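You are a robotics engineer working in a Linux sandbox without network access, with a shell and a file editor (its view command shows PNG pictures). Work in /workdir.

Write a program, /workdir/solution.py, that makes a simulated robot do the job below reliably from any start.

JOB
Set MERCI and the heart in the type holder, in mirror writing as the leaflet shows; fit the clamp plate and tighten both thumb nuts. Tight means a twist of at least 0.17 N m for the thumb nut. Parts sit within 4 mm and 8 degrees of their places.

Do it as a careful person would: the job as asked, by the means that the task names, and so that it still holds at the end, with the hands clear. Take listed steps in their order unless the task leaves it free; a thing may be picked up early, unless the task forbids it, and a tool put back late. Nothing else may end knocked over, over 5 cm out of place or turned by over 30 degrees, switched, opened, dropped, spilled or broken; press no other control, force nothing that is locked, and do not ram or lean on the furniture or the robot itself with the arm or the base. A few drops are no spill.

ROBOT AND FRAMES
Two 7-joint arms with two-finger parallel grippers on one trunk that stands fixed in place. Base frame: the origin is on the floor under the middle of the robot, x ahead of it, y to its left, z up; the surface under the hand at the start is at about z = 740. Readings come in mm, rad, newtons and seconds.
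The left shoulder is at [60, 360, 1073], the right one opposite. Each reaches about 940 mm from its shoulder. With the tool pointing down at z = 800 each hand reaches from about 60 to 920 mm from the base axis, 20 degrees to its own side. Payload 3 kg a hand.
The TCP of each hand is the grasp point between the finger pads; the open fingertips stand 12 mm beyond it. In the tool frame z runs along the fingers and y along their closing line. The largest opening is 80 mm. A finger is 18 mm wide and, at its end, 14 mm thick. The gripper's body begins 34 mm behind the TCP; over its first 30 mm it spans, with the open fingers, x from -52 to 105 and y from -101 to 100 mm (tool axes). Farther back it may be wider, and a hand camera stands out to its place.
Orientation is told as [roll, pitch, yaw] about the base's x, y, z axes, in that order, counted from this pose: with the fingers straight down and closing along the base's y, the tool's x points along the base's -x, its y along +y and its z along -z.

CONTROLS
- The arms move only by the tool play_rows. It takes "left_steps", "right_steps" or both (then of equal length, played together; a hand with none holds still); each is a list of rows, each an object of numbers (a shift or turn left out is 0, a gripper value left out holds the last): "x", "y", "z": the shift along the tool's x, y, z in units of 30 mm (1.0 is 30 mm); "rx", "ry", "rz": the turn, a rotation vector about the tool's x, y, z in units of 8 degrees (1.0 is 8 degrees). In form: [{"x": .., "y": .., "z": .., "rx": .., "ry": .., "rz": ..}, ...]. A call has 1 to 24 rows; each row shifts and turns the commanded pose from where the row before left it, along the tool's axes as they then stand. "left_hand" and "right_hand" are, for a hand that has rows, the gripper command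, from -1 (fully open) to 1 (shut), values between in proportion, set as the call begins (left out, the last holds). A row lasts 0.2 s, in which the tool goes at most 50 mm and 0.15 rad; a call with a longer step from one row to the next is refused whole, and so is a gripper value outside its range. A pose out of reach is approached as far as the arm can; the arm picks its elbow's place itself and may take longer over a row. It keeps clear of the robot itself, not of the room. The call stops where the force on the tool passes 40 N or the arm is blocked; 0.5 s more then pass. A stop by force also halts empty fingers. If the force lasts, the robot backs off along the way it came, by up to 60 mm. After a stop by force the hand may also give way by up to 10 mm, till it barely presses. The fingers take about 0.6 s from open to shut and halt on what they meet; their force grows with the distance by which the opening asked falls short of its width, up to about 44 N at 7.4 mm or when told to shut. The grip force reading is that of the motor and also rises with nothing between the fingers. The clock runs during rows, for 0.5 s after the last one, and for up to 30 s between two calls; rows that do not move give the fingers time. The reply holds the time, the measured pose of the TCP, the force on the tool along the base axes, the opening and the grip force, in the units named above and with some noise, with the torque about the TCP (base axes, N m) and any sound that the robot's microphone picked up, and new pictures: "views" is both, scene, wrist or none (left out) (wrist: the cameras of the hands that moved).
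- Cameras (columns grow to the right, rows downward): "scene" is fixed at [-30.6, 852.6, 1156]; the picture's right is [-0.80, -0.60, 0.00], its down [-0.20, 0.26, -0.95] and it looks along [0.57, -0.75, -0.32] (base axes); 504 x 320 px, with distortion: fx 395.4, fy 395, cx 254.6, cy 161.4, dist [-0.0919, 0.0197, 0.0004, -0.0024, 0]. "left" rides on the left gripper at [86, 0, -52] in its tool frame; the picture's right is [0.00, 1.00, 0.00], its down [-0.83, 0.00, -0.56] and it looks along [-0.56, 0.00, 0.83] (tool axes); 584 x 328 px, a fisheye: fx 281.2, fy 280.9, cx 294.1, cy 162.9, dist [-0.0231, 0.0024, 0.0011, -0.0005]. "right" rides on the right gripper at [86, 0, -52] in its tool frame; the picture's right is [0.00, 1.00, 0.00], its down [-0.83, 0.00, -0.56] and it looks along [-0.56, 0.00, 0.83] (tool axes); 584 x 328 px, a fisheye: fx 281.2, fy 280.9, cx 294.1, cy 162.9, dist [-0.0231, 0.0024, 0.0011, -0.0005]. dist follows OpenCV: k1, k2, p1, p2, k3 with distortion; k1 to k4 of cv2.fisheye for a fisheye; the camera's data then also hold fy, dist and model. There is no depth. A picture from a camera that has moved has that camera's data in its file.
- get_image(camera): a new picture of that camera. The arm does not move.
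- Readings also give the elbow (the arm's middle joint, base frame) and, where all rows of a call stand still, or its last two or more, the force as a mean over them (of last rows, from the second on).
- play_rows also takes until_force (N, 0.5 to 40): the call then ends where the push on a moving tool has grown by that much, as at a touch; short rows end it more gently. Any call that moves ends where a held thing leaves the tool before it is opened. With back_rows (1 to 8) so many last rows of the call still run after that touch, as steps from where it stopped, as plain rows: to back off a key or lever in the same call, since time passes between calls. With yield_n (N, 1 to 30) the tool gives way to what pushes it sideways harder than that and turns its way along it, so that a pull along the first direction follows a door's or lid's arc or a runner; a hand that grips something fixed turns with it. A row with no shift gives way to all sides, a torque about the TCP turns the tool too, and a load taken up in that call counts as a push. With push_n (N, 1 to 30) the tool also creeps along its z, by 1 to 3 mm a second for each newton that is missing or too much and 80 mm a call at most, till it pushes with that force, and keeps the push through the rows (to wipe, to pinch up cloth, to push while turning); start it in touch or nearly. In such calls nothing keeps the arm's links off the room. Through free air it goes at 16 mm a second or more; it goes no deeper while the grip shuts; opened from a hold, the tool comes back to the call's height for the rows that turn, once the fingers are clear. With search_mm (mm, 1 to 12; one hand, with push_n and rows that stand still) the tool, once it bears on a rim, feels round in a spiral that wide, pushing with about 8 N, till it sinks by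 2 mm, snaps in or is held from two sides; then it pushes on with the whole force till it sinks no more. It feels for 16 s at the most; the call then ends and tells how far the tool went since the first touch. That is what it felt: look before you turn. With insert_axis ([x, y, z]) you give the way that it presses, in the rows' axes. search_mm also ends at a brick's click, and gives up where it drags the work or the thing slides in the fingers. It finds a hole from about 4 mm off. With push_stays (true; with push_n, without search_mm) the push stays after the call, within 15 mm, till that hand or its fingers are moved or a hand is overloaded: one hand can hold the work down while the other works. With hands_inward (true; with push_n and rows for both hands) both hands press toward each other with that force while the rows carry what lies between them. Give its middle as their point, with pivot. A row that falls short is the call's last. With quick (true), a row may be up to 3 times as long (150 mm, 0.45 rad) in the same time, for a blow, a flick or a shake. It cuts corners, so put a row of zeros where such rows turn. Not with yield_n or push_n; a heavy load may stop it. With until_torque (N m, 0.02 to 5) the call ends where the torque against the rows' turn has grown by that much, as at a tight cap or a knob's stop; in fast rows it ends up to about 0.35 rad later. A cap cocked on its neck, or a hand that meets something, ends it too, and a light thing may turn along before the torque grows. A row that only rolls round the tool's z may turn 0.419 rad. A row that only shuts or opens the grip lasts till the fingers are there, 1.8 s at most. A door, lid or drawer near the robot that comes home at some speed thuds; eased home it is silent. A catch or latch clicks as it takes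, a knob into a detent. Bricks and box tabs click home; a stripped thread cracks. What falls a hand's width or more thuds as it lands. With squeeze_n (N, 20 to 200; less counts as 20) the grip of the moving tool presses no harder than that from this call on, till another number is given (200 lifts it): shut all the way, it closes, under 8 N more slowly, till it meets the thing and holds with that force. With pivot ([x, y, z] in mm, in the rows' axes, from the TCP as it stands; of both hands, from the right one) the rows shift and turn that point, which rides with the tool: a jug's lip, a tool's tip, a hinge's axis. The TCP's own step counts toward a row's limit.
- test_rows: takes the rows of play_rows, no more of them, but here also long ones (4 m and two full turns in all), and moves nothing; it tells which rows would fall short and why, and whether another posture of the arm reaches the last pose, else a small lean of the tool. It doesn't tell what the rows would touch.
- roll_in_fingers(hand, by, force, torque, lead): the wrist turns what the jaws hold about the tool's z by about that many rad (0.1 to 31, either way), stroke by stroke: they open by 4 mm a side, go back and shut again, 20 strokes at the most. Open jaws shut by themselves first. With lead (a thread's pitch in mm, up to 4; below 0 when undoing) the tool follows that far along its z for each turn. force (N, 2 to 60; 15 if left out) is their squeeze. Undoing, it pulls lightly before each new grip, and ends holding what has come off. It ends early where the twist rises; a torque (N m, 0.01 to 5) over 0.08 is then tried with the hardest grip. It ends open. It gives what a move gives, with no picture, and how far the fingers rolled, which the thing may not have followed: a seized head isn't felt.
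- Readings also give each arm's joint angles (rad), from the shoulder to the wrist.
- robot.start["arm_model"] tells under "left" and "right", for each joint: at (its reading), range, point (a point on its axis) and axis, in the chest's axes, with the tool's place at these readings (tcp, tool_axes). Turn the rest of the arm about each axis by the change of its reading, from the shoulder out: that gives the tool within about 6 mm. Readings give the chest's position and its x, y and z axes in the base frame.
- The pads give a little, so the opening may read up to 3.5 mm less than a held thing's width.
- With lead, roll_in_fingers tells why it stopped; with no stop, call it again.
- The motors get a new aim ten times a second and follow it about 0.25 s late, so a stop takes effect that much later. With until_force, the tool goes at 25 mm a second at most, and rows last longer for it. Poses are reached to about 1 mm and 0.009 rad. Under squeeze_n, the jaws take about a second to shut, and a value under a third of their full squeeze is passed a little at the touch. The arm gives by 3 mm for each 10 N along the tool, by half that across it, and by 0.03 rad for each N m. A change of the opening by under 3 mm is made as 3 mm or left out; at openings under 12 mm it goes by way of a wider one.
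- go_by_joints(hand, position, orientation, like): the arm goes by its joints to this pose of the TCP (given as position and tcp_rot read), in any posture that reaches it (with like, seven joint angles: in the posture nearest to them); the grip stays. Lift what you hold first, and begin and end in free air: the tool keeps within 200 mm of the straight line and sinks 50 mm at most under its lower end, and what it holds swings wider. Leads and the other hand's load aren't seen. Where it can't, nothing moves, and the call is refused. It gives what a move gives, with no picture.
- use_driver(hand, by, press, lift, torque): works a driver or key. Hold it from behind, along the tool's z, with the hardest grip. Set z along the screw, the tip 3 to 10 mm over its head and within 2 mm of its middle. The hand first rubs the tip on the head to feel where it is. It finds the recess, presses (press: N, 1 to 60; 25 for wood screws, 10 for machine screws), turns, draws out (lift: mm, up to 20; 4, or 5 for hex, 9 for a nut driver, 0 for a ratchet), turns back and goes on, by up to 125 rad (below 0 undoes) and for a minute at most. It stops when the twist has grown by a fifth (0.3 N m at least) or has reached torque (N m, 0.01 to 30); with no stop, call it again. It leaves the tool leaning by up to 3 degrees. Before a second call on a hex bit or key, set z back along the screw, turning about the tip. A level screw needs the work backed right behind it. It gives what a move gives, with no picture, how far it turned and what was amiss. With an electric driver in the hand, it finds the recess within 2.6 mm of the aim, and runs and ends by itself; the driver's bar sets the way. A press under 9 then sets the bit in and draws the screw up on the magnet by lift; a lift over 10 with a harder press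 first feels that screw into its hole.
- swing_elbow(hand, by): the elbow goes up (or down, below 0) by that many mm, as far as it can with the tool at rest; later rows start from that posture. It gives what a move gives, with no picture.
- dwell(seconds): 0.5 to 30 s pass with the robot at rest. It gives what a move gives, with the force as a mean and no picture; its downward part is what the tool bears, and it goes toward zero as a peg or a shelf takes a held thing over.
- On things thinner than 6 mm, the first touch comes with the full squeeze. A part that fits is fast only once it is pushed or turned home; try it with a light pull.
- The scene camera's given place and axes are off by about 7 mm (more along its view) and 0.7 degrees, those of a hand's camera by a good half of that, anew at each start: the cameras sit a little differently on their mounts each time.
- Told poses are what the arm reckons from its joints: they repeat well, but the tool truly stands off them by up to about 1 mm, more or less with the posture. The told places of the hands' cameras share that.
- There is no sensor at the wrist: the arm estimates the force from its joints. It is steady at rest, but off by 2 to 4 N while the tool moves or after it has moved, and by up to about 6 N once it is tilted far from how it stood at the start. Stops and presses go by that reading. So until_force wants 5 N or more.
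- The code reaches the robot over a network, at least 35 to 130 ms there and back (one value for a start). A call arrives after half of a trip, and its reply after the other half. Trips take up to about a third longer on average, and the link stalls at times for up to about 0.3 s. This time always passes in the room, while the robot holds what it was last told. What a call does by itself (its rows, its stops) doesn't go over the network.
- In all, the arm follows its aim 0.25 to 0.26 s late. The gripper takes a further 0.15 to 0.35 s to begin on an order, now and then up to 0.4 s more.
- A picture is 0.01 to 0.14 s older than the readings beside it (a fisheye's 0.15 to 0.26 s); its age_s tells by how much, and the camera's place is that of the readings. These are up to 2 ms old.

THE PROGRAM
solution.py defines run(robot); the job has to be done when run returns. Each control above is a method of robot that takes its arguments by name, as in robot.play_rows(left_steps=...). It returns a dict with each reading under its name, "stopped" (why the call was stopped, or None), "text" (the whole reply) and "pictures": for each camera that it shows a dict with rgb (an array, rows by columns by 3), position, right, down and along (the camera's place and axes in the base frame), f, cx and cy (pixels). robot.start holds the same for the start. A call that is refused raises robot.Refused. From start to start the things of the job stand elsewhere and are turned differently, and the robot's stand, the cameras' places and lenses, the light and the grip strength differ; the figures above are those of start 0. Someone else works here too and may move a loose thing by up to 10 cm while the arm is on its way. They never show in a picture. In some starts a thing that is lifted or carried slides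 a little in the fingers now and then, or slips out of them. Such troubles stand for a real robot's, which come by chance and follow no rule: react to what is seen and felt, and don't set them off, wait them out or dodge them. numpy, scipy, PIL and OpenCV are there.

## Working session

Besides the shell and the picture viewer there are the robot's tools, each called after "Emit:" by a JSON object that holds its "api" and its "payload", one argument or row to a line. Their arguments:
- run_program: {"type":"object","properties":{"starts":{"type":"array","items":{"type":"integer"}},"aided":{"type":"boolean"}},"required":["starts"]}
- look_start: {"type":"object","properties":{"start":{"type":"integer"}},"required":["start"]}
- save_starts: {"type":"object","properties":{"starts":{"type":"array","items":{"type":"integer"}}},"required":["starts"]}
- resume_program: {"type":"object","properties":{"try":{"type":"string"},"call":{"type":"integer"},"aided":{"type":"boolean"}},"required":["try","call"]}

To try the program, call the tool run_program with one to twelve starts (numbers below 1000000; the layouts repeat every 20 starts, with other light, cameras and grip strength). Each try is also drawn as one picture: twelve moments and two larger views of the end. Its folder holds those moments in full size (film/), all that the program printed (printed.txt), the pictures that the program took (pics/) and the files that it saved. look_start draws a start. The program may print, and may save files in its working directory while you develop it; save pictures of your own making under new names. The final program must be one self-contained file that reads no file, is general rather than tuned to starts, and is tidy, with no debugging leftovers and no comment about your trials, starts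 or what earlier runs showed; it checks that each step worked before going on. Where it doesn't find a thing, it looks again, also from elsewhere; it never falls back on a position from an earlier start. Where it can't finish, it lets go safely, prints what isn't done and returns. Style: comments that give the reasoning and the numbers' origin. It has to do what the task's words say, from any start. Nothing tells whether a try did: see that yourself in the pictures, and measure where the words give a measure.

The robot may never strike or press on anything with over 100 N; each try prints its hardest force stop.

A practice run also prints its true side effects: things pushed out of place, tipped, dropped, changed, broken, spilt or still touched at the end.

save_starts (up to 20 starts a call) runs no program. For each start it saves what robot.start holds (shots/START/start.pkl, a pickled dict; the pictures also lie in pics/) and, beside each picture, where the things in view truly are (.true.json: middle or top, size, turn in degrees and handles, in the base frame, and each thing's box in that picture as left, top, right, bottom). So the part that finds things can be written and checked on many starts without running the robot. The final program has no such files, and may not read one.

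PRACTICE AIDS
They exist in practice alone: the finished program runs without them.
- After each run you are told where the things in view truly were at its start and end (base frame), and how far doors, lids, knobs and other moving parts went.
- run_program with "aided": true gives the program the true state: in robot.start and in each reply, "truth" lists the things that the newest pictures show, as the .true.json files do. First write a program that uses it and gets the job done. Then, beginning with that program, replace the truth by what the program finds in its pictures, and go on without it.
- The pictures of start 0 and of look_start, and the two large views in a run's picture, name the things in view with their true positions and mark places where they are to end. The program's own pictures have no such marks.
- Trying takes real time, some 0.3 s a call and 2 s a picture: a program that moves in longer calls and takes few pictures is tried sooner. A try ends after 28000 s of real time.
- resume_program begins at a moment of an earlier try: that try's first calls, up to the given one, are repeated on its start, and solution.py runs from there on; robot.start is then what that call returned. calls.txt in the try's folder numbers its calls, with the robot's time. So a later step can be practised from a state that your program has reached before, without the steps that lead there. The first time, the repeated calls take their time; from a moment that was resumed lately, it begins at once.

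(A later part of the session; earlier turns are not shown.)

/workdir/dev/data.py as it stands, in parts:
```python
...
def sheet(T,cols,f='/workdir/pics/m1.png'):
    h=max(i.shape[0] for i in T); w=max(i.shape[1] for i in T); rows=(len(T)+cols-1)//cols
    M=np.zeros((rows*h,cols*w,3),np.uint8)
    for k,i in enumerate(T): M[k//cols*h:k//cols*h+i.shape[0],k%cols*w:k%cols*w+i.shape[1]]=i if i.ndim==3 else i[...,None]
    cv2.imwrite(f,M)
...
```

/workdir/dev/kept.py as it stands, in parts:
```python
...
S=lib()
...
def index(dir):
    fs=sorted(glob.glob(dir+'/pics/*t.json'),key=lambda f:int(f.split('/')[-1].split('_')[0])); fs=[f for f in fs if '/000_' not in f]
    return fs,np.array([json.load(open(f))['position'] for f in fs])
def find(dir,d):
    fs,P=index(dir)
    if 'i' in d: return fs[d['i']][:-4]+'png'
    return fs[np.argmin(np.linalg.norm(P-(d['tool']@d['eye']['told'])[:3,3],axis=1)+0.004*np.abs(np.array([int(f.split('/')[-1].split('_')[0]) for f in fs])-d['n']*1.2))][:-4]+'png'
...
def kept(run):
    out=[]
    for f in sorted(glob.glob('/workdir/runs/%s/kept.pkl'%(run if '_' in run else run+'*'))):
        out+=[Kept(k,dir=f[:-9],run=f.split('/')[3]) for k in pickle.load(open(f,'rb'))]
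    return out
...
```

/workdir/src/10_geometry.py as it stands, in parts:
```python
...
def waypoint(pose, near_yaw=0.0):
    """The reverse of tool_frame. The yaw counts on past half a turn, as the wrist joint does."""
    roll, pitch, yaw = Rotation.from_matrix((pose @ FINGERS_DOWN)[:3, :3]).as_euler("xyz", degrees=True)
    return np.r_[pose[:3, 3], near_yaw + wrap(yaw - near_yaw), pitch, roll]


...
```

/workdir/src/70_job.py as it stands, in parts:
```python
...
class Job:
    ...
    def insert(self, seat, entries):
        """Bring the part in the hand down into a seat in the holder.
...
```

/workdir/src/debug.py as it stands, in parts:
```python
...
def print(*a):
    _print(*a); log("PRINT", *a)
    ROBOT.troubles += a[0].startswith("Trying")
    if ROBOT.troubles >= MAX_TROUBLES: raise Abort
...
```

Emit:
{"api": "run_program", "payload": {
  "starts": [3,8,12,13,15,17,19,9,0,5,7,11],
  "aided": true
}}

```text
start 3: the program ran to its end; ended at 1853 s after 731 calls; force stops 0; side effects: none; picture: runs/021_start3/film.png
truly, at the start (base frame, mm): type holder middle [477.0, -137.0, 757.0], turned -95.0 degrees; heart stamp middle [259.0, 64.0, 754.0], turned 110.0 degrees; letter i stamp middle [492.0, 75.0, 754.0], turned 69.0 degrees; letter c stamp middle [498.0, 34.0, 754.0], turned 109.0 degrees; letter r stamp middle [420.0, 146.0, 760.0], turned 124.0 degrees; letter e stamp middle [413.0, 264.0, 754.0], turned 143.0 degrees; letter m stamp middle [524.0, 154.0, 754.0], turned 59.0 degrees; clamp plate middle [443.0, -375.0, 756.0], turned -62.0 degrees; thumb nut middle [353.0, -39.0, 746.0], turned 102.0 degrees; thumb nut middle [289.0, -84.0, 746.0], turned -166.0 degrees; leaflet middle [688.0, -85.0, 873.0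], turned -94.0 degrees; clamp rest middle [417.0, -389.0, 747.0], turned -62.0 degrees; letter a stamp middle [360.0, 136.0, 760.0], turned -90.0 degrees; letter l stamp middle [423.0, 84.0, 760.0], turned -90.0 degrees; type board middle [391.0, 110.0, 743.0], turned -90.0 degrees; small flower middle [384.0, 477.0, 758.0], turned -22.0 degrees
truly, at the end (base frame, mm): type holder middle [475.0, -151.0, 757.0], turned -94.0 degrees; heart stamp middle [427.0, -111.0, 766.0], turned -94.0 degrees; letter i stamp middle [426.0, -127.0, 766.0], turned 86.0 degrees; letter c stamp middle [425.0, -140.0, 766.0], turned -94.0 degrees; letter r stamp middle [424.0, -155.0, 766.0], turned -94.0 degrees; letter e stamp middle [423.0, -168.0, 766.0], turned -94.0 degrees; letter m stamp middle [422.0, -184.0, 766.0], turned -94.0 degrees; clamp plate middle [425.0, -148.0, 762.0], turned -94.0 degrees; thumb nut middle [419.0, -215.0, 770.0], turned -15.0 degrees; thumb nut middle [429.0, -80.0, 770.0], turned -159.0 degrees; small bead middle [378.0, -683.0, 754.0], turned -90.0 degrees; small bead middle [378.0, -629.0, 754.0], turned -90.0 degrees; end knob middle [378.0, -737.0, 755.0], turned -90.0 degrees; small bead middle [432.0, -683.0, 754.0], turned -90.0 degrees; cracked bead middle [432.0, -737.0, 757.0], turned -90.0 degrees; spacer bead middle [432.0, -629.0, 750.0], turned -90.0 degrees
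Trying to set the stamp M: the M has slid in the fingers.
Trying to set the stamp E: the E has slid in the fingers.
Trying to set the stamp heart: the left arm did not get where it was sent (stopped in row 4 (left hand): the held thing left the tool; the commanded pose is now the measured one).
Trying to fit the clamp plate: the holder is not where it was.
Done: the type is set and clamped.

start 8: the program ran to its end; ended at 1422 s after 549 calls; force stops 0; side effects: none; picture: runs/021_start8/film.png
truly, at the start (base frame, mm): type holder middle [486.0, -122.0, 757.0], turned 78.0 degrees; heart stamp middle [407.0, 131.0, 754.0], turned -68.0 degrees; letter i stamp middle [461.0, 128.0, 754.0], turned 86.0 degrees; letter c stamp middle [659.0, 61.0, 754.0], turned -33.0 degrees; letter r stamp middle [632.0, -44.0, 754.0], turned -152.0 degrees; letter e stamp middle [430.0, 181.0, 754.0], turned -5.0 degrees; letter m stamp middle [664.0, 123.0, 754.0], turned -103.0 degrees; clamp plate middle [650.0, -346.0, 756.0], turned -87.0 degrees; thumb nut middle [505.0, -297.0, 746.0], turned 174.0 degrees; thumb nut middle [572.0, -419.0, 751.0], turned 106.0 degrees; letter a stamp middle [524.0, 161.0, 760.0], turned -90.0 degrees; letter l stamp middle [586.0, 109.0, 760.0], turned -90.0 degrees; type board middle [555.0, 135.0, 743.0], turned -90.0 degrees; clamp rest middle [620.0, -348.0, 747.0], turned -87.0 degrees; small flower middle [467.0, 443.0, 758.0], turned -56.0 degrees; small flower middle [534.0, 477.0, 758.0], turned -22.0 degrees
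truly, at the end (base frame, mm): type holder middle [485.0, -118.0, 757.0], turned 77.0 degrees; heart stamp middle [526.0, -164.0, 766.0], turned 77.0 degrees; letter i stamp middle [530.0, -148.0, 766.0], turned 77.0 degrees; letter c stamp middle [532.0, -135.0, 766.0], turned 77.0 degrees; letter r stamp middle [536.0, -121.0, 766.0], turned 77.0 degrees; letter e stamp middle [539.0, -108.0, 766.0], turned 77.0 degrees; letter m stamp middle [542.0, -92.0, 766.0], turned 77.0 degrees; clamp plate middle [534.0, -128.0, 762.0], turned -103.0 degrees; thumb nut middle [519.0, -195.0, 770.0], turned 175.0 degrees; thumb nut middle [549.0, -63.0, 770.0], turned 12.0 degrees; small flower middle [467.0, 575.0, 758.0], turned -90.0 degrees; small bead middle [528.0, -683.0, 754.0], turned -90.0 degrees; small bead middle [528.0, -629.0, 754.0], turned -90.0 degrees; end knob middle [528.0, -737.0, 755.0], turned -90.0 degrees; small flower middle [467.0, 509.0, 758.0], turned -73.0 degrees; new bead middle [528.0, -791.0, 757.0], turned -90.0 degrees
Trying to set the stamp C: the C has slid in the fingers.
Trying to set the stamp C: the right arm did not get where it was sent (stopped in row 16 (right hand): the held thing left the tool; the commanded pose is now the measured one).
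Done: the type is set and clamped.

start 12: the program ran to its end; ended at 1474 s after 532 calls; force stops 0; side effects: none; picture: runs/021_start12/film.png
truly, at the start (base frame, mm): type holder middle [332.0, 72.0, 757.0], turned 93.0 degrees; heart stamp middle [390.0, 432.0, 754.0], turned -30.0 degrees; letter i stamp middle [298.0, 268.0, 754.0], turned -37.0 degrees; letter c stamp middle [555.0, 238.0, 754.0], turned -112.0 degrees; letter r stamp middle [453.0, 41.0, 754.0], turned -9.0 degrees; letter e stamp middle [384.0, 479.0, 754.0], turned -156.0 degrees; letter m stamp middle [247.0, -72.0, 754.0], turned 126.0 degrees; clamp plate middle [433.0, -133.0, 756.0], turned -85.0 degrees; thumb nut middle [271.0, -213.0, 746.0], turned -9.0 degrees; thumb nut middle [521.0, -243.0, 746.0], turned 161.0 degrees; letter l stamp middle [436.0, 259.0, 760.0], turned -90.0 degrees; leaflet middle [685.0, -67.0, 873.0], turned -96.0 degrees; letter a stamp middle [374.0, 311.0, 760.0], turned -90.0 degrees; type board middle [405.0, 285.0, 743.0], turned -90.0 degrees; clamp rest middle [404.0, -136.0, 747.0], turned -85.0 degrees; twine reel middle [820.0, -370.0, 770.0], turned 20.0 degrees
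truly, at the end (base frame, mm): type holder middle [334.0, 74.0, 757.0], turned 92.0 degrees; heart stamp middle [386.0, 40.0, 766.0], turned 91.0 degrees; letter i stamp middle [385.0, 56.0, 766.0], turned -88.0 degrees; letter c stamp middle [385.0, 69.0, 766.0], turned 91.0 degrees; letter r stamp middle [384.0, 84.0, 766.0], turned 91.0 degrees; letter e stamp middle [384.0, 97.0, 766.0], turned 91.0 degrees; letter m stamp middle [383.0, 113.0, 766.0], turned 92.0 degrees; clamp plate middle [384.0, 76.0, 762.0], turned -89.0 degrees; thumb nut middle [382.0, 143.0, 770.0], turned -109.0 degrees; thumb nut middle [386.0, 7.0, 770.0], turned -134.0 degrees; keychain bar middle [415.0, -770.0, 814.0], turned -90.0 degrees; new bead middle [378.0, -641.0, 757.0], turned -90.0 degrees; small flower middle [384.0, 692.0, 758.0], turned -39.0 degrees; small flower middle [384.0, 627.0, 758.0], turned -22.0 degrees; small flower middle [318.0, 593.0, 758.0], turned -56.0 degrees; small peg board middle [350.0, 660.0, 750.0], turned -90.0 degrees
Done: the type is set and clamped.

start 13: the program ran to its end; ended at 1114 s after 583 calls; force stops 0; side effects: none; picture: runs/021_start13/film.png
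truly, at the start (base frame, mm): type holder middle [466.0, 2.0, 757.0], turned -86.0 degrees; heart stamp middle [544.0, 400.0, 754.0], turned -147.0 degrees; letter i stamp middle [326.0, -54.0, 754.0], turned -32.0 degrees; letter c stamp middle [686.0, 230.0, 754.0], turned -26.0 degrees; letter r stamp middle [567.0, 251.0, 754.0], turned 119.0 degrees; letter e stamp middle [538.0, 141.0, 754.0], turned 8.0 degrees; letter m stamp middle [530.0, 201.0, 754.0], turned -162.0 degrees; clamp plate middle [505.0, -292.0, 756.0], turned -100.0 degrees; thumb nut middle [362.0, -233.0, 746.0], turned -78.0 degrees; thumb nut middle [546.0, -152.0, 746.0], turned -164.0 degrees; leaflet middle [707.0, -45.0, 873.0], turned -88.0 degrees; letter l stamp middle [486.0, 209.0, 760.0], turned -90.0 degrees; letter a stamp middle [424.0, 261.0, 760.0], turned -90.0 degrees; type board middle [455.0, 235.0, 743.0], turned -90.0 degrees; clamp rest middle [476.0, -286.0, 747.0], turned -100.0 degrees; small flower middle [434.0, 577.0, 758.0], turned -22.0 degrees
truly, at the end (base frame, mm): type holder middle [466.0, 1.0, 757.0], turned -86.0 degrees; heart stamp middle [544.0, 400.0, 754.0], turned -147.0 degrees; letter i stamp middle [374.0, -22.0, 745.0], turned -107.0 degrees; letter c stamp middle [416.0, 3.0, 766.0], turned -86.0 degrees; letter r stamp middle [416.0, -11.0, 766.0], turned -86.0 degrees; letter e stamp middle [418.0, -25.0, 766.0], turned -86.0 degrees; letter m stamp middle [419.0, -40.0, 766.0], turned -86.0 degrees; clamp plate middle [505.0, -292.0, 756.0], turned -100.0 degrees; thumb nut middle [362.0, -233.0, 746.0], turned -78.0 degrees; thumb nut middle [546.0, -152.0, 746.0], turned -164.0 degrees; clamp rest middle [476.0, -286.0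, 747.0], turned -100.0 degrees; letter l stamp middle [486.0, 209.0, 760.0], turned -90.0 degrees; type board middle [455.0, 235.0, 743.0], turned -90.0 degrees; leaflet middle [707.0, -45.0, 873.0], turned -88.0 degrees; letter a stamp middle [424.0, 261.0, 760.0], turned -90.0 degrees; new bead middle [428.0, -691.0, 757.0], turned -90.0 degrees
Trying to set the stamp C: the left arm did not get where it was sent (stopped in row 21 (left hand): the held thing left the tool; the commanded pose is now the measured one).
Trying to set the stamp I: the right arm did not get where it was sent (stopped in row 4 (right hand): the held thing left the tool; the commanded pose is now the measured one).
Trying to set the stamp I: the I could not be brought into a good grip.
Trying to set the stamp I: the I could not be brought into a good grip.
Trying to set the stamp I: the left arm did not get where it was sent (stopped in row 4 (left hand): the held thing left the tool; the commanded pose is now the measured one).
ABORTED

start 15: the program ran to its end; ended at 1472 s after 570 calls; force stops 0; side effects: none; picture: runs/021_start15/film.png
truly, at the start (base frame, mm): type holder middle [480.0, -15.0, 757.0], turned -90.0 degrees; heart stamp middle [333.0, 36.0, 754.0], turned 22.0 degrees; letter i stamp middle [265.0, 292.0, 754.0], turned -47.0 degrees; letter c stamp middle [373.0, 98.0, 754.0], turned -77.0 degrees; letter r stamp middle [303.0, 249.0, 754.0], turned -121.0 degrees; letter e stamp middle [502.0, 241.0, 754.0], turned -31.0 degrees; letter m stamp middle [562.0, 178.0, 754.0], turned 40.0 degrees; clamp plate middle [468.0, -276.0, 756.0], turned -82.0 degrees; thumb nut middle [489.0, -146.0, 746.0], turned 96.0 degrees;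 thumb nut middle [294.0, -206.0, 746.0], turned -53.0 degrees; leaflet middle [688.0, -77.0, 873.0], turned -87.0 degrees; letter l stamp middle [436.0, 209.0, 760.0], turned -90.0 degrees; letter a stamp middle [374.0, 261.0, 760.0], turned -90.0 degrees; type board middle [405.0, 235.0, 743.0], turned -90.0 degrees; clamp rest middle [438.0, -280.0, 747.0], turned -82.0 degrees; twine reel middle [810.0, 350.0, 770.0], turned -20.0 degrees
truly, at the end (base frame, mm): type holder middle [475.0, -25.0, 757.0], turned -88.0 degrees; heart stamp middle [423.0, 8.0, 766.0], turned -88.0 degrees; letter i stamp middle [424.0, -8.0, 766.0], turned -88.0 degrees; letter c stamp middle [425.0, -21.0, 766.0], turned -88.0 degrees; letter r stamp middle [425.0, -36.0, 766.0], turned -88.0 degrees; letter e stamp middle [426.0, -49.0, 766.0], turned -88.0 degrees; letter m stamp middle [426.0, -65.0, 766.0], turned -88.0 degrees; clamp plate middle [425.0, -27.0, 762.0], turned -88.0 degrees; thumb nut middle [427.0, -95.0, 770.0], turned -7.0 degrees; thumb nut middle [422.0, 41.0, 770.0], turned -41.0 degrees; new bead middle [378.0, -691.0, 757.0], turned -90.0 degrees; end knob middle [378.0, -637.0, 755.0], turned -90.0 degrees; large bead middle [432.0, -691.0, 757.0], turned -90.0 degrees; cracked bead middle [432.0, -637.0, 757.0], turned -90.0 degrees; small bead middle [378.0, -583.0, 754.0], turned -90.0 degrees; keychain bar middle [415.0, -820.0, 814.0], turned -90.0 degrees
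Trying to tighten thumb nut 1: the fingers met something on their way to a nut.
Done: the type is set and clamped.

start 17: the program ran to its end; ended at 654 s after 346 calls; force stops 0; side effects: none; picture: runs/021_start17/film.png
truly, at the start (base frame, mm): type holder middle [448.0, 75.0, 757.0], turned -83.0 degrees; heart stamp middle [261.0, 300.0, 754.0], turned -67.0 degrees; letter i stamp middle [540.0, 347.0, 754.0], turned -168.0 degrees; letter c stamp middle [252.0, 132.0, 754.0], turned -41.0 degrees; letter r stamp middle [437.0, 199.0, 754.0], turned -9.0 degrees; letter e stamp middle [542.0, 416.0, 754.0], turned 76.0 degrees; letter m stamp middle [302.0, 36.0, 754.0], turned -86.0 degrees; clamp plate middle [425.0, -172.0, 756.0], turned -55.0 degrees; thumb nut middle [244.0, 58.0, 746.0], turned 10.0 degrees; thumb nut middle [319.0, -166.0, 751.0], turned -92.0 degrees; letter a stamp middle [374.0, 361.0, 760.0], turned -90.0 degrees; letter l stamp middle [436.0, 309.0, 760.0], turned -90.0 degrees; type board middle [405.0, 335.0, 743.0], turned -90.0 degrees; leaflet middle [715.0, 96.0, 873.0], turned -106.0 degrees; small flower middle [384.0, 677.0, 758.0], turned -22.0 degrees; small flower middle [317.0, 643.0, 758.0], turned -56.0 degrees
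truly, at the end (base frame, mm): type holder middle [449.0, 72.0, 757.0], turned -83.0 degrees; heart stamp middle [394.0, 102.0, 766.0], turned -82.0 degrees; letter i stamp middle [396.0, 85.0, 766.0], turned -82.0 degrees; letter c stamp middle [398.0, 72.0, 766.0], turned -82.0 degrees; letter r stamp middle [400.0, 57.0, 766.0], turned -82.0 degrees; letter e stamp middle [401.0, 44.0, 766.0], turned -83.0 degrees; letter m stamp middle [403.0, 28.0, 766.0], turned -83.0 degrees; clamp plate middle [425.0, -172.0, 756.0], turned -55.0 degrees; thumb nut middle [244.0, 58.0, 746.0], turned 10.0 degrees; thumb nut middle [319.0, -166.0, 751.0], turned -92.0 degrees; letter l stamp middle [436.0, 309.0, 760.0], turned -90.0 degrees; type board middle [405.0, 335.0, 743.0], turned -90.0 degrees; letter a stamp middle [374.0, 361.0, 760.0], turned -90.0 degrees; keychain bar middle [415.0, -720.0, 814.0], turned -90.0 degrees; leaflet middle [715.0, 96.0, 873.0], turned -106.0 degrees; new bead middle [378.0, -591.0, 757.0], turned -90.0 degrees
Trying to set the stamp M: not all stamps and nuts were found.
Trying to fit the clamp plate: the plate is not where it was.
Trying to fit the clamp plate: no hand can take the plate.
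Trying to fit the clamp plate: no hand can take the plate.
Trying to fit the clamp plate: no hand can take the plate.
ABORTED

start 19: the program ran to its end; ended at 1435 s after 559 calls; force stops 0; side effects: none; picture: runs/021_start19/film.png
truly, at the start (base frame, mm): type holder middle [483.0, 58.0, 757.0], turned 89.0 degrees; heart stamp middle [400.0, 311.0, 754.0], turned 46.0 degrees; letter i stamp middle [378.0, 176.0, 754.0], turned -158.0 degrees; letter c stamp middle [383.0, 231.0, 754.0], turned 2.0 degrees; letter r stamp middle [360.0, 67.0, 754.0], turned -106.0 degrees; letter e stamp middle [712.0, 242.0, 754.0], turned -43.0 degrees; letter m stamp middle [504.0, 355.0, 760.0], turned 160.0 degrees; clamp plate middle [575.0, -212.0, 756.0], turned -90.0 degrees; thumb nut middle [632.0, 21.0, 746.0], turned -150.0 degrees; thumb nut middle [354.0, -98.0, 746.0], turned -36.0 degrees; letter a stamp middle [464.0, 310.0, 760.0], turned -91.0 degrees; type board middle [494.0, 283.0, 743.0], turned -91.0 degrees; letter l stamp middle [525.0, 256.0, 760.0], turned -91.0 degrees; clamp rest middle [545.0, -212.0, 747.0], turned -90.0 degrees; small flower middle [418.0, 593.0, 758.0], turned -56.0 degrees; small flower middle [484.0, 626.0, 758.0], turned -22.0 degrees
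truly, at the end (base frame, mm): type holder middle [482.0, 58.0, 757.0], turned 91.0 degrees; heart stamp middle [533.0, 24.0, 766.0], turned 91.0 degrees; letter i stamp middle [532.0, 40.0, 766.0], turned -89.0 degrees; letter c stamp middle [532.0, 53.0, 766.0], turned 91.0 degrees; letter r stamp middle [532.0, 68.0, 766.0], turned 91.0 degrees; letter e stamp middle [532.0, 81.0, 766.0], turned 91.0 degrees; letter m stamp middle [531.0, 97.0, 766.0], turned 91.0 degrees; clamp plate middle [531.0, 59.0, 762.0], turned -89.0 degrees; thumb nut middle [531.0, 127.0, 770.0], turned 79.0 degrees; thumb nut middle [534.0, -9.0, 770.0], turned -62.0 degrees; small flower middle [418.0, 659.0, 758.0], turned -73.0 degrees; small flower middle [417.0, 725.0, 758.0], turned -90.0 degrees; small flower middle [418.0, 593.0, 758.0], turned -56.0 degrees; new bead middle [478.0, -641.0, 757.0], turned -90.0 degrees; small peg board middle [450.0, 660.0, 750.0], turned -90.0 degrees; small flower middle [484.0, 692.0, 758.0], turned -39.0 degrees
Trying to put thumb nut 2 on its stud: the holder is not where it was.
Done: the type is set and clamped.

start 9: the program did not end by itself; ended at 213 s after 111 calls; force stops 0; side effects: wj type m is still touched; picture: runs/021_start9/film.png
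truly, at the start (base frame, mm): type holder middle [485.0, 63.0, 757.0], turned -176.0 degrees; heart stamp middle [614.0, 191.0, 754.0], turned -3.0 degrees; letter i stamp middle [375.0, 267.0, 754.0], turned 3.0 degrees; letter c stamp middle [532.0, 284.0, 760.0], turned -146.0 degrees; letter r stamp middle [380.0, 396.0, 754.0], turned -149.0 degrees; letter e stamp middle [455.0, 415.0, 760.0], turned -77.0 degrees; letter m stamp middle [597.0, 413.0, 754.0], turned -75.0 degrees; clamp plate middle [525.0, -137.0, 756.0], turned -93.0 degrees; thumb nut middle [405.0, -282.0, 746.0], turned -103.0 degrees; thumb nut middle [623.0, -168.0, 746.0], turned -172.0 degrees; letter a stamp middle [467.0, 366.0, 760.0], turned -88.0 degrees; letter l stamp middle [530.0, 316.0, 760.0], turned -88.0 degrees; type board middle [498.0, 341.0, 743.0], turned -88.0 degrees; clamp rest middle [495.0, -136.0, 747.0], turned -93.0 degrees; leaflet middle [774.0, 147.0, 873.0], turned -94.0 degrees; small flower middle [418.0, 643.0, 758.0], turned -56.0 degrees
truly, at the end (base frame, mm): type holder middle [485.0, 63.0, 757.0], turned -176.0 degrees; heart stamp middle [614.0, 191.0, 754.0], turned -3.0 degrees; letter i stamp middle [375.0, 267.0, 754.0], turned 3.0 degrees; letter c stamp middle [532.0, 284.0, 760.0], turned -146.0 degrees; letter r stamp middle [380.0, 396.0, 754.0], turned -149.0 degrees; letter e stamp middle [455.0, 415.0, 760.0], turned -77.0 degrees; letter m stamp middle [597.0, 413.0, 805.0], turned -75.0 degrees; clamp plate middle [525.0, -137.0, 756.0], turned -93.0 degrees; thumb nut middle [405.0, -282.0, 746.0], turned -103.0 degrees; thumb nut middle [623.0, -168.0, 746.0], turned -172.0 degrees; letter l stamp middle [530.0, 316.0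, 760.0], turned -88.0 degrees; type board middle [498.0, 341.0, 743.0], turned -88.0 degrees; letter a stamp middle [467.0, 366.0, 760.0], turned -88.0 degrees; small flower middle [484.0, 676.0, 758.0], turned -22.0 degrees; small flower middle [418.0, 643.0, 758.0], turned -56.0 degrees; leaflet middle [774.0, 147.0, 873.0], turned -94.0 degrees

start 0: the program ran to its end; ended at 890 s after 459 calls; force stops 0; side effects: none; picture: runs/021_start0/film.png
truly, at the start (base frame, mm): type holder middle [425.0, 50.0, 757.0], turned 175.0 degrees; heart stamp middle [608.0, 388.0, 754.0], turned -32.0 degrees; letter i stamp middle [516.0, 157.0, 745.0], turned 161.0 degrees; letter c stamp middle [374.0, 367.0, 748.0], turned -144.0 degrees; letter r stamp middle [326.0, 371.0, 754.0], turned 9.0 degrees; letter e stamp middle [569.0, 151.0, 754.0], turned 7.0 degrees; letter m stamp middle [357.0, 241.0, 754.0], turned -110.0 degrees; clamp plate middle [399.0, -195.0, 756.0], turned -93.0 degrees; thumb nut middle [465.0, -220.0, 746.0], turned -122.0 degrees; thumb nut middle [560.0, 4.0, 746.0], turned -81.0 degrees; clamp rest middle [369.0, -194.0, 747.0], turned -93.0 degrees; leaflet middle [715.0, 33.0, 873.0], turned -85.0 degrees; letter a stamp middle [424.0, 311.0, 760.0], turned -90.0 degrees; small flower middle [368.0, 593.0, 758.0], turned -56.0 degrees; small flower middle [434.0, 627.0, 758.0], turned -22.0 degrees; letter l stamp middle [486.0, 259.0, 760.0], turned -90.0 degrees
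truly, at the end (base frame, mm): type holder middle [425.0, 50.0, 757.0], turned 175.0 degrees; heart stamp middle [608.0, 388.0, 754.0], turned -32.0 degrees; letter i stamp middle [517.0, 152.0, 745.0], turned 106.0 degrees; letter c stamp middle [435.0, 99.0, 766.0], turned 175.0 degrees; letter r stamp middle [420.0, 100.0, 766.0], turned 175.0 degrees; letter e stamp middle [407.0, 102.0, 766.0], turned 175.0 degrees; letter m stamp middle [391.0, 103.0, 766.0], turned 175.0 degrees; clamp plate middle [399.0, -195.0, 756.0], turned -93.0 degrees; thumb nut middle [465.0, -220.0, 746.0], turned -122.0 degrees; thumb nut middle [560.0, 4.0, 746.0], turned -81.0 degrees; small flower middle [434.0, 692.0, 758.0], turned -39.0 degrees; small flower middle [434.0, 627.0, 758.0], turned -22.0 degrees; bag handle middle [545.0, 870.0, 759.0], turned -90.0 degrees; small peg board middle [400.0, 660.0, 750.0], turned -90.0 degrees; small flower middle [367.0, 725.0, 758.0], turned -90.0 degrees; small flower middle [368.0, 659.0, 758.0], turned -73.0 degrees
Trying to set the stamp M: not all stamps and nuts were found.
Trying to set the stamp R: the right arm did not get where it was sent (stopped in row 12 (right hand): the held thing left the tool; the commanded pose is now the measured one).
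Trying to set the stamp R: the R has slid in the fingers.
Trying to set the stamp I: the right arm did not get where it was sent (stopped in row 4 (right hand): the held thing left the tool; the commanded pose is now the measured one).
Trying to set the stamp I: not all stamps and nuts were found.
ABORTED

start 5: the program ran to its end; ended at 1893 s after 814 calls; force stops 0; side effects: none; picture: runs/021_start5/film.png
truly, at the start (base frame, mm): type holder middle [637.0, -139.0, 757.0], turned -3.0 degrees; heart stamp middle [603.0, 193.0, 760.0], turned -64.0 degrees; letter i stamp middle [618.0, 246.0, 754.0], turned 142.0 degrees; letter c stamp middle [790.0, 149.0, 754.0], turned 145.0 degrees; letter r stamp middle [511.0, -88.0, 754.0], turned 77.0 degrees; letter e stamp middle [654.0, 3.0, 757.0], turned -107.0 degrees; letter m stamp middle [480.0, 188.0, 754.0], turned -56.0 degrees; clamp plate middle [706.0, -389.0, 756.0], turned -105.0 degrees; thumb nut middle [544.0, -260.0, 746.0], turned 38.0 degrees; thumb nut middle [621.0, -449.0, 751.0], turned -80.0 degrees; letter a stamp middle [551.0, 115.0, 760.0], turned -91.0 degrees; letter l stamp middle [613.0, 62.0, 760.0], turned -91.0 degrees; type board middle [582.0, 88.0, 743.0], turned -91.0 degrees; clamp rest middle [677.0, -382.0, 747.0], turned -105.0 degrees; small flower middle [517.0, 393.0, 758.0], turned -56.0 degrees; small flower middle [584.0, 427.0, 758.0], turned -22.0 degrees
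truly, at the end (base frame, mm): type holder middle [638.0, -139.0, 757.0], turned -3.0 degrees; heart stamp middle [600.0, -188.0, 766.0], turned -3.0 degrees; letter i stamp middle [616.0, -189.0, 766.0], turned 177.0 degrees; letter c stamp middle [630.0, -189.0, 766.0], turned -3.0 degrees; letter r stamp middle [644.0, -190.0, 766.0], turned -3.0 degrees; letter e stamp middle [658.0, -191.0, 766.0], turned -3.0 degrees; letter m stamp middle [673.0, -191.0, 766.0], turned -3.0 degrees; clamp plate middle [636.0, -189.0, 762.0], turned 177.0 degrees; thumb nut middle [568.0, -187.0, 770.0], turned 24.0 degrees; thumb nut middle [704.0, -193.0, 770.0], turned -163.0 degrees; small bead middle [578.0, -679.0, 754.0], turned -90.0 degrees; small bead middle [578.0, -733.0, 754.0], turned -90.0 degrees; end knob middle [578.0, -787.0, 755.0], turned -90.0 degrees; new bead middle [578.0, -841.0, 757.0], turned -90.0 degrees; bead peg board middle [605.0, -760.0, 747.0], turned -90.0 degrees; spacer bead middle [632.0, -679.0, 750.0], turned -90.0 degrees
Trying to set the stamp E: the E does not sit right.
Trying to set the stamp C: the C is not where it was.
Trying to set the stamp I: the left arm has no free way.
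Trying to put thumb nut 1 on its stud: the nut has slid in the fingers.
Done: the type is set and clamped.

start 7: the program ran to its end; ended at 181 s after 149 calls; force stops 0; side effects: none; picture: runs/021_start7/film.png
truly, at the start (base frame, mm): type holder middle [316.0, -73.0, 757.0], turned -86.0 degrees; heart stamp middle [517.0, 184.0, 754.0], turned 6.0 degrees; letter i stamp middle [440.0, 305.0, 745.0], turned 141.0 degrees; letter c stamp middle [465.0, 55.0, 754.0], turned 103.0 degrees; letter r stamp middle [481.0, -115.0, 754.0], turned 81.0 degrees; letter e stamp middle [276.0, 131.0, 760.0], turned -140.0 degrees; letter m stamp middle [492.0, 123.0, 754.0], turned -63.0 degrees; clamp plate middle [372.0, -304.0, 756.0], turned -69.0 degrees; thumb nut middle [525.0, -258.0, 746.0], turned -52.0 degrees; thumb nut middle [286.0, -347.0, 750.0], turned 100.0 degrees; clamp rest middle [344.0, -315.0, 747.0], turned -69.0 degrees; letter l stamp middle [365.0, 189.0, 760.0], turned -101.0 degrees; type board middle [340.0, 221.0, 743.0], turned -101.0 degrees; letter a stamp middle [314.0, 252.0, 760.0], turned -101.0 degrees; leaflet middle [686.0, -111.0, 873.0], turned -94.0 degrees; spacer bead middle [432.0, -579.0, 750.0], turned -90.0 degrees
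truly, at the end (base frame, mm): type holder middle [316.0, -73.0, 757.0], turned -86.0 degrees; letter c stamp middle [465.0, 55.0, 754.0], turned 103.0 degrees; letter r stamp middle [481.0, -115.0, 754.0], turned 81.0 degrees; letter e stamp middle [276.0, 131.0, 760.0], turned -140.0 degrees; letter m stamp middle [492.0, 123.0, 754.0], turned -63.0 degrees; clamp plate middle [372.0, -304.0, 756.0], turned -69.0 degrees; thumb nut middle [525.0, -258.0, 746.0], turned -52.0 degrees; thumb nut middle [286.0, -347.0, 750.0], turned 100.0 degrees; clamp rest middle [344.0, -315.0, 747.0], turned -69.0 degrees; leaflet middle [686.0, -111.0, 873.0], turned -94.0 degrees; end knob middle [378.0, -687.0, 755.0], turned -90.0 degrees; small bead middle [378.0, -633.0, 754.0], turned -90.0 degrees; new bead middle [378.0, -741.0, 757.0], turned -90.0 degrees; cracked bead middle [432.0, -687.0, 757.0], turned -90.0 degrees; small bead middle [378.0, -579.0, 754.0], turned -90.0 degrees; small bead middle [432.0, -633.0, 754.0], turned -90.0 degrees
Trying to set the stamp M: the left arm has no free way.
Trying to set the stamp M: the left arm has no free way.
Trying to set the stamp M: the left arm has no free way.
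Trying to set the stamp M: the left arm has no free way.
Trying to set the stamp M: the left arm has no free way.
ABORTED

start 11: the program ran to its end; ended at 613 s after 337 calls; force stops 4, the hardest at 74 N; side effects: none; picture: runs/021_start11/film.png
truly, at the start (base frame, mm): type holder middle [559.0, 84.0, 757.0], turned 12.0 degrees; heart stamp middle [387.0, 122.0, 754.0], turned -39.0 degrees; letter i stamp middle [360.0, -11.0, 754.0], turned -54.0 degrees; letter c stamp middle [584.0, 336.0, 754.0], turned 89.0 degrees; letter r stamp middle [386.0, 320.0, 754.0], turned 37.0 degrees; letter e stamp middle [467.0, 282.0, 760.0], turned 172.0 degrees; letter m stamp middle [641.0, 408.0, 754.0], turned 166.0 degrees; clamp plate middle [593.0, -164.0, 756.0], turned -86.0 degrees; thumb nut middle [412.0, -42.0, 746.0], turned 142.0 degrees; thumb nut middle [552.0, -266.0, 750.0], turned 90.0 degrees; letter a stamp middle [455.0, 331.0, 760.0], turned -87.0 degrees; type board middle [487.0, 307.0, 743.0], turned -87.0 degrees; letter l stamp middle [520.0, 282.0, 760.0], turned -87.0 degrees; leaflet middle [804.0, 88.0, 873.0], turned -85.0 degrees; clamp rest middle [563.0, -166.0, 747.0], turned -86.0 degrees; small flower middle [417.0, 643.0, 758.0], turned -56.0 degrees
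truly, at the end (base frame, mm): type holder middle [560.0, 84.0, 757.0], turned 12.0 degrees; heart stamp middle [535.0, 27.0, 766.0], turned 12.0 degrees; letter i stamp middle [551.0, 30.0, 766.0], turned 12.0 degrees; letter c stamp middle [565.0, 33.0, 766.0], turned 12.0 degrees; letter r stamp middle [579.0, 36.0, 766.0], turned 12.0 degrees; letter e stamp middle [592.0, 39.0, 766.0], turned 12.0 degrees; letter m stamp middle [608.0, 42.0, 766.0], turned 12.0 degrees; clamp plate middle [571.0, 34.0, 762.0], turned -168.0 degrees; thumb nut middle [412.0, -42.0, 746.0], turned 142.0 degrees; thumb nut middle [551.0, -270.0, 749.0], turned 96.0 degrees; small flower middle [417.0, 643.0, 758.0], turned -56.0 degrees; small flower middle [417.0, 709.0, 758.0], turned -73.0 degrees; small bead middle [478.0, -429.0, 754.0], turned -90.0 degrees; small bead middle [478.0, -483.0, 754.0], turned -90.0 degrees; small flower middle [417.0, 775.0, 758.0], turned -90.0 degrees; small flower middle [484.0, 677.0, 758.0], turned -22.0 degrees
Trying to put thumb nut 1 on its stud: the holder is not where it was.
Trying to put thumb nut 1 on its stud: the right arm did not get where it was sent (stopped in row 9 (right hand): the force on the tool passed its limit at 74 N (the readings are from after the stop); the commanded pose is now the measured one).
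Trying to put thumb nut 1 on its stud: the right arm did not get where it was sent (stopped in row 5 (right hand): the force on the tool passed its limit at 58 N (the readings are from after the stop); the commanded pose is now the measured one).
Trying to put thumb nut 1 on its stud: the right arm did not get where it was sent (stopped in row 5 (right hand): the force on the tool passed its limit at 48 N (the readings are from after the stop); the commanded pose is now the measured one).
Trying to put thumb nut 1 on its stud: the right arm did not get where it was sent (None).
ABORTED
```

```bash
cd /workdir/runs; grep -h "real time" 021*/log.txt; tail -32 021_start11/log.txt | cut -c1-200; echo; tail -8 021_start9/log.txt | cut -c1-200; cat 021_start9/printed.txt | tail -5; tail -3 021_start9/calls.txt | cut -c1-200; echo; tail -12 021_start7/log.txt | cut -c1-260
```

```text
 459   890 real time 1042.58 in calls 717.28
 337   613 real time 784.00 in calls 519.10
 532  1474 real time 1800.34 in calls 1534.17
 583  1114 real time 1261.22 in calls 900.02
 570  1472 real time 1891.60 in calls 1615.21
 346   654 real time 830.28 in calls 538.78
 559  1435 real time 1838.71 in calls 1600.67
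 731  1853 real time 2176.04 in calls 2023.70
 814  1893 real time 2223.22 in calls 1923.47
 149   179 real time 408.20 in calls 160.37
 549  1422 real time 1776.93 in calls 1508.62
 199   382 holder 0.98 [0.2 -0.7 0.0 0.0 -0.0 -0.4]
 199   382 in place heart 0.00 0.94 [-0.5 0.3 -0.0 0.0 -0.0 0.0]
 199   382 STEP fit the clamp plate
 199   382 plan plate True right [592.9 -164.6 767.0 94.0 -0.0 0.0] [571.0 34.0 772.5 12.0 -0.0 -0.0] [0.0 0.0 13.0]
 202   388 last look plate True 0.84 0.00 [0.5 -0.2 -0.0 0.0 0.0 -0.2]
 205   394 grip 39.30 40.00 [0.2 0.2 0.5 -0.0 0.2 -0.0]
 207   397 hold plate 0.86 [0.3 0.0 0.0 -0.0 -0.8 -0.1] 39.30
 209   401 hold plate 0.85 [0.0 0.0 0.0 -0.0 0.1 -0.0] 39.30
 209   401 holder 0.82 [0.5 -0.2 -0.0 -0.0 -0.0 -0.2]
 212   406 press plate 21.50 -0.46 [0.6 0.4 17.0] [-0.5 0.4 -2.1]
 214   411 press plate 15.50 0.54 [0.2 -0.0 0.5] [-0.4 -1.0 -0.8]
 216   414 holder 0.86 [-0.1 0.1 -0.0 0.0 -0.0 0.2]
 216   414 in place plate 0.95 0.00 [0.0 -0.4 0.0 0.0 -0.0 -0.3]
 216   414 STEP put thumb nut 1 on its stud
 216   414 plan nut True right [552.3 -268.2 758.2 -82.9 25.7 4.9] [636.6 48.6 784.5 -8.0 -0.0 -0.0] [-2.0 0.0 13.5]
 219   420 last look nut True 0.91 0.79 [-0.2 -0.4 -0.1 0.0 0.0 0.0]
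 222   427 grip 23.10 24.00 [0.6 0.4 0.4 0.0 -0.1 -0.2]
 224   430 hold nut 0.52 [-0.7 -0.0 0.0 -0.0 0.0 0.0] 23.10
 226   434 hold nut 0.55 [-0.3 -0.0 0.0 0.0 0.0 0.0] 23.10
 226   434 holder 0.49 [-0.2 0.3 -0.0 0.0 0.0 -0.5]
 226   434 PRINT Trying to put thumb nut 1 on its stud: the holder is not where it was.
 263   498    stopped: play_rows stopped in row 9 (right hand): the force on the tool passed its limit at 74 N (the readings are from after the stop); the commanded pose is now the measured one
 263   498 PRINT Trying to put thumb nut 1 on its stud: the right arm did not get where it was sent (stopped in row 9 (right hand): the force on the tool passed its limit at 74 N (the readings are fro
 296   550 find holder 0.10 [488.8 -629.4 740.0] 179.90
 298   552    stopped: play_rows stopped in row 5 (right hand): the force on the tool passed its limit at 58 N (the readings are from after the stop); the commanded pose is now the measured one
 298   552 PRINT Trying to put thumb nut 1 on its stud: the right arm did not get where it was sent (stopped in row 5 (right hand): the force on the tool passed its limit at 58 N (the readings are fro
 331   604 find holder 0.03 [496.1 -628.4 740.0] -179.92
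 333   607    stopped: play_rows stopped in row 5 (right hand): the force on the tool passed its limit at 48 N (the readings are from after the stop); the commanded pose is now the measured one
 333   607 PRINT Trying to put thumb nut 1 on its stud: the right arm did not get where it was sent (stopped in row 5 (right hand): the force on the tool passed its limit at 48 N (the readings are fro
 335   610    stopped: play_rows stopped in row 1 (right hand): the force on the tool passed its limit at 64 N (the readings are from after the stop); the commanded pose is now the measured one
 337   613 PRINT Trying to put thumb nut 1 on its stud: the right arm did not get where it was sent (None).
 337   613 real time 784.00 in calls 519.10

  87   167 examine [379.0 400.0 750.0] R True 0.84 0.90 [379.3 395.8 753.8] -149.64 0.00
  91   176 examine [622.0 -167.0 750.0] nut True 0.90 0.89 [623.0 -168.4 745.5] 26.09 0.00
  95   183 examine [598.0 415.0 750.0] M True 0.85 0.93 [596.9 412.9 753.8] -75.81 0.00
 101   196 examine [406.0 -278.0 750.0] nut True 0.87 0.97 [405.4 -281.8 745.5] 8.98 0.00
 101   196 STEP set the stamp M
 101   196 plan M True left [596.6 413.9 770.5 104.2 0.0 0.0] [450.4 111.0 782.5 3.7 -0.0 0.0] [-1.0 0.0 30.5]
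 106   205 last look M True 0.85 0.84 [-1.3 -0.1 0.0 0.0 -0.0 0.8]
 109   210 grip 17.40 18.00 [0.3 -0.2 -0.7 -0.2 -0.2 -0.1]
109 210.3 s play_rows
110 211.7 s play_rows
111 212.7 s play_rows

 140   176    test: left_ left hand would fall short: row 1, 2, 3, 4, 5 (row 1: the arm would meet the other arm; short by 233.0 mm and 0.785 rad; another posture of the arm reaches the last pose)
 141   176    test: left_ left hand would fall short: row 1, 2, 3, 4, 5, 6 (row 1: the arm would meet the other arm; short by 52.0 mm and 0.0 rad; another posture of the arm reaches the last pose)
 142   176    test: left_ left hand would fall short: row 1, 2, 3, 4, 5 (row 1: the arm would meet the other arm; short by 184.0 mm and 0.785 rad; another posture of the arm reaches the last pose)
 142   176 PRINT Trying to set the stamp M: the left arm has no free way.
 144   179    test: left_ left hand would fall short: row 1, 2, 3, 4, 5 (row 1: the arm would meet the other arm; short by 191.0 mm and 0.785 rad; another posture of the arm reaches the last pose)
 145   179    test: left_ left hand would fall short: row 1, 2, 3, 4, 5 (row 1: the arm would meet the other arm; short by 191.0 mm and 0.785 rad; another posture of the arm reaches the last pose)
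 146   179    test: left_ left hand would fall short: row 1, 2, 3, 4, 5 (row 1: the arm would meet the other arm; short by 137.0 mm and 0.785 rad; another posture of the arm reaches the last pose)
 147   179    test: left_ left hand would fall short: row 1, 2, 3, 4, 5 (row 1: the arm would meet the other arm; short by 248.0 mm and 0.785 rad; another posture of the arm reaches the last pose)
 148   179    test: left_ left hand would fall short: row 1, 2, 3, 4, 5, 6 (row 1: the arm would meet the other arm; short by 52.0 mm and 0.0 rad; another posture of the arm reaches the last pose)
 149   179    test: left_ left hand would fall short: row 1, 2, 3, 4, 5 (row 1: the arm would meet the other arm; short by 255.0 mm and 0.785 rad; another posture of the arm reaches the last pose)
 149   179 PRINT Trying to set the stamp M: the left arm has no free way.
 149   179 real time 408.20 in calls 160.37
```

```bash
cd /workdir/runs && grep -v "test:" 021_start7/log.txt | cut -c1-150 | sed -n '14,30p'; grep "test:" 021_start7/log.txt | head -3 | cut -c1-330; python3 - <<'E'
import sys; sys.path.insert(0,'/workdir/dev')
from kept import *
import json
fs,P=index('/workdir/runs/021_start11')
K=kept('021_start11')
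for k in K:
    if k['n']>225: print(k['n'],k['tag'],[ (v['n'],S.waypoint(v['tool']).round()) for v in k['views']][:2],None if k['ref'] is None else k['ref'][:3,3])
T=[cv2.imread(f[:-4]+'png') for f in fs[-6:]]
print([f[-16:] for f in fs[-6:]],P[-6:])
k=[k for k in K if k['tag']=='survey'][1]
T=[cv2.imread(find(k['dir'],d)) for d in k['views'][:4]]+T[-2:]
sheet(T,2)
E
ls 021_start9 021_start9/pics | tail -8
```

```text
 149   179 PRINT Trying to set the stamp M: the left arm has no free way.
 149   179 real time 408.20 in calls 160.37
  61   119    test: right right hand would fall short: row 3, 4 (row 3: joint 4 at its end (1 is at the shoulder); short by 8.0 mm and 0.349 rad; another posture of the arm reaches the last pose)
  62   119    test: right right hand would fall short: row 3, 4 (row 3: joint 4 at its end (1 is at the shoulder); short by 1.0 mm and 0.087 rad; another posture of the arm reaches the last pose)
  63   119    test: right right hand would fall short: row 3, 4, 5 (row 3: joint 2, 4 at its end (1 is at the shoulder); short by 5.0 mm and 0.262 rad; another posture of the arm reaches the last pose)
226 hold [(226, array([635.,  50., 810.,  -8.,   0.,   0.]))] [638.02  49.03 795.92]
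226 holder [(226, array([635.,  50., 810.,  -8.,   0.,   0.]))] [571.33  34.37 740.  ]
259 survey [(236, array([ 370., -460., 1059.,    0.,   22.,    0.])), (239, array([ 450., -461., 1070.,    0.,   -0.,    0.]))] None
290 survey [(267, array([ 429., -341., 1060.,    0.,   22.,    0.])), (270, array([ 509., -341., 1071.,    0.,    0.,    0.]))] None
296 holder [(294, array([ 522., -645.,  850.,  -30.,   30.,    0.])), (296, array([ 491., -586.,  848.,  -90.,  -15.,    0.]))] [ 488.75 -629.45  740.  ]
325 survey [(302, array([ 410., -399., 1060.,    0.,   22.,    0.])), (305, array([ 491., -400., 1070.,    0.,    0.,   -0.]))] None
331 holder [(329, array([ 522., -645.,  850.,  -30.,   30.,    0.])), (331, array([ 460., -648.,  849.,   30.,  -15.,   -0.]))] [ 496.09 -628.4   740.  ]
['cs/370_left.json', 'cs/373_left.json', 's/377_right.json', 's/379_right.json', 's/381_right.json', 's/386_right.json'] [[ 403.1  128.6 1122.8]
 [ 349.5  129.8 1141.3]
 [ 481.  -621.5  938.7]
 [ 376.5 -696.   876.9]
 [ 423.7 -753.1  916.5]
 [ 301.4 -450.4 1138.6]]
125_right.json
125_right.png
127_right.json
127_right.png
133_left.json
133_left.png
139_left.json
139_left.png
```

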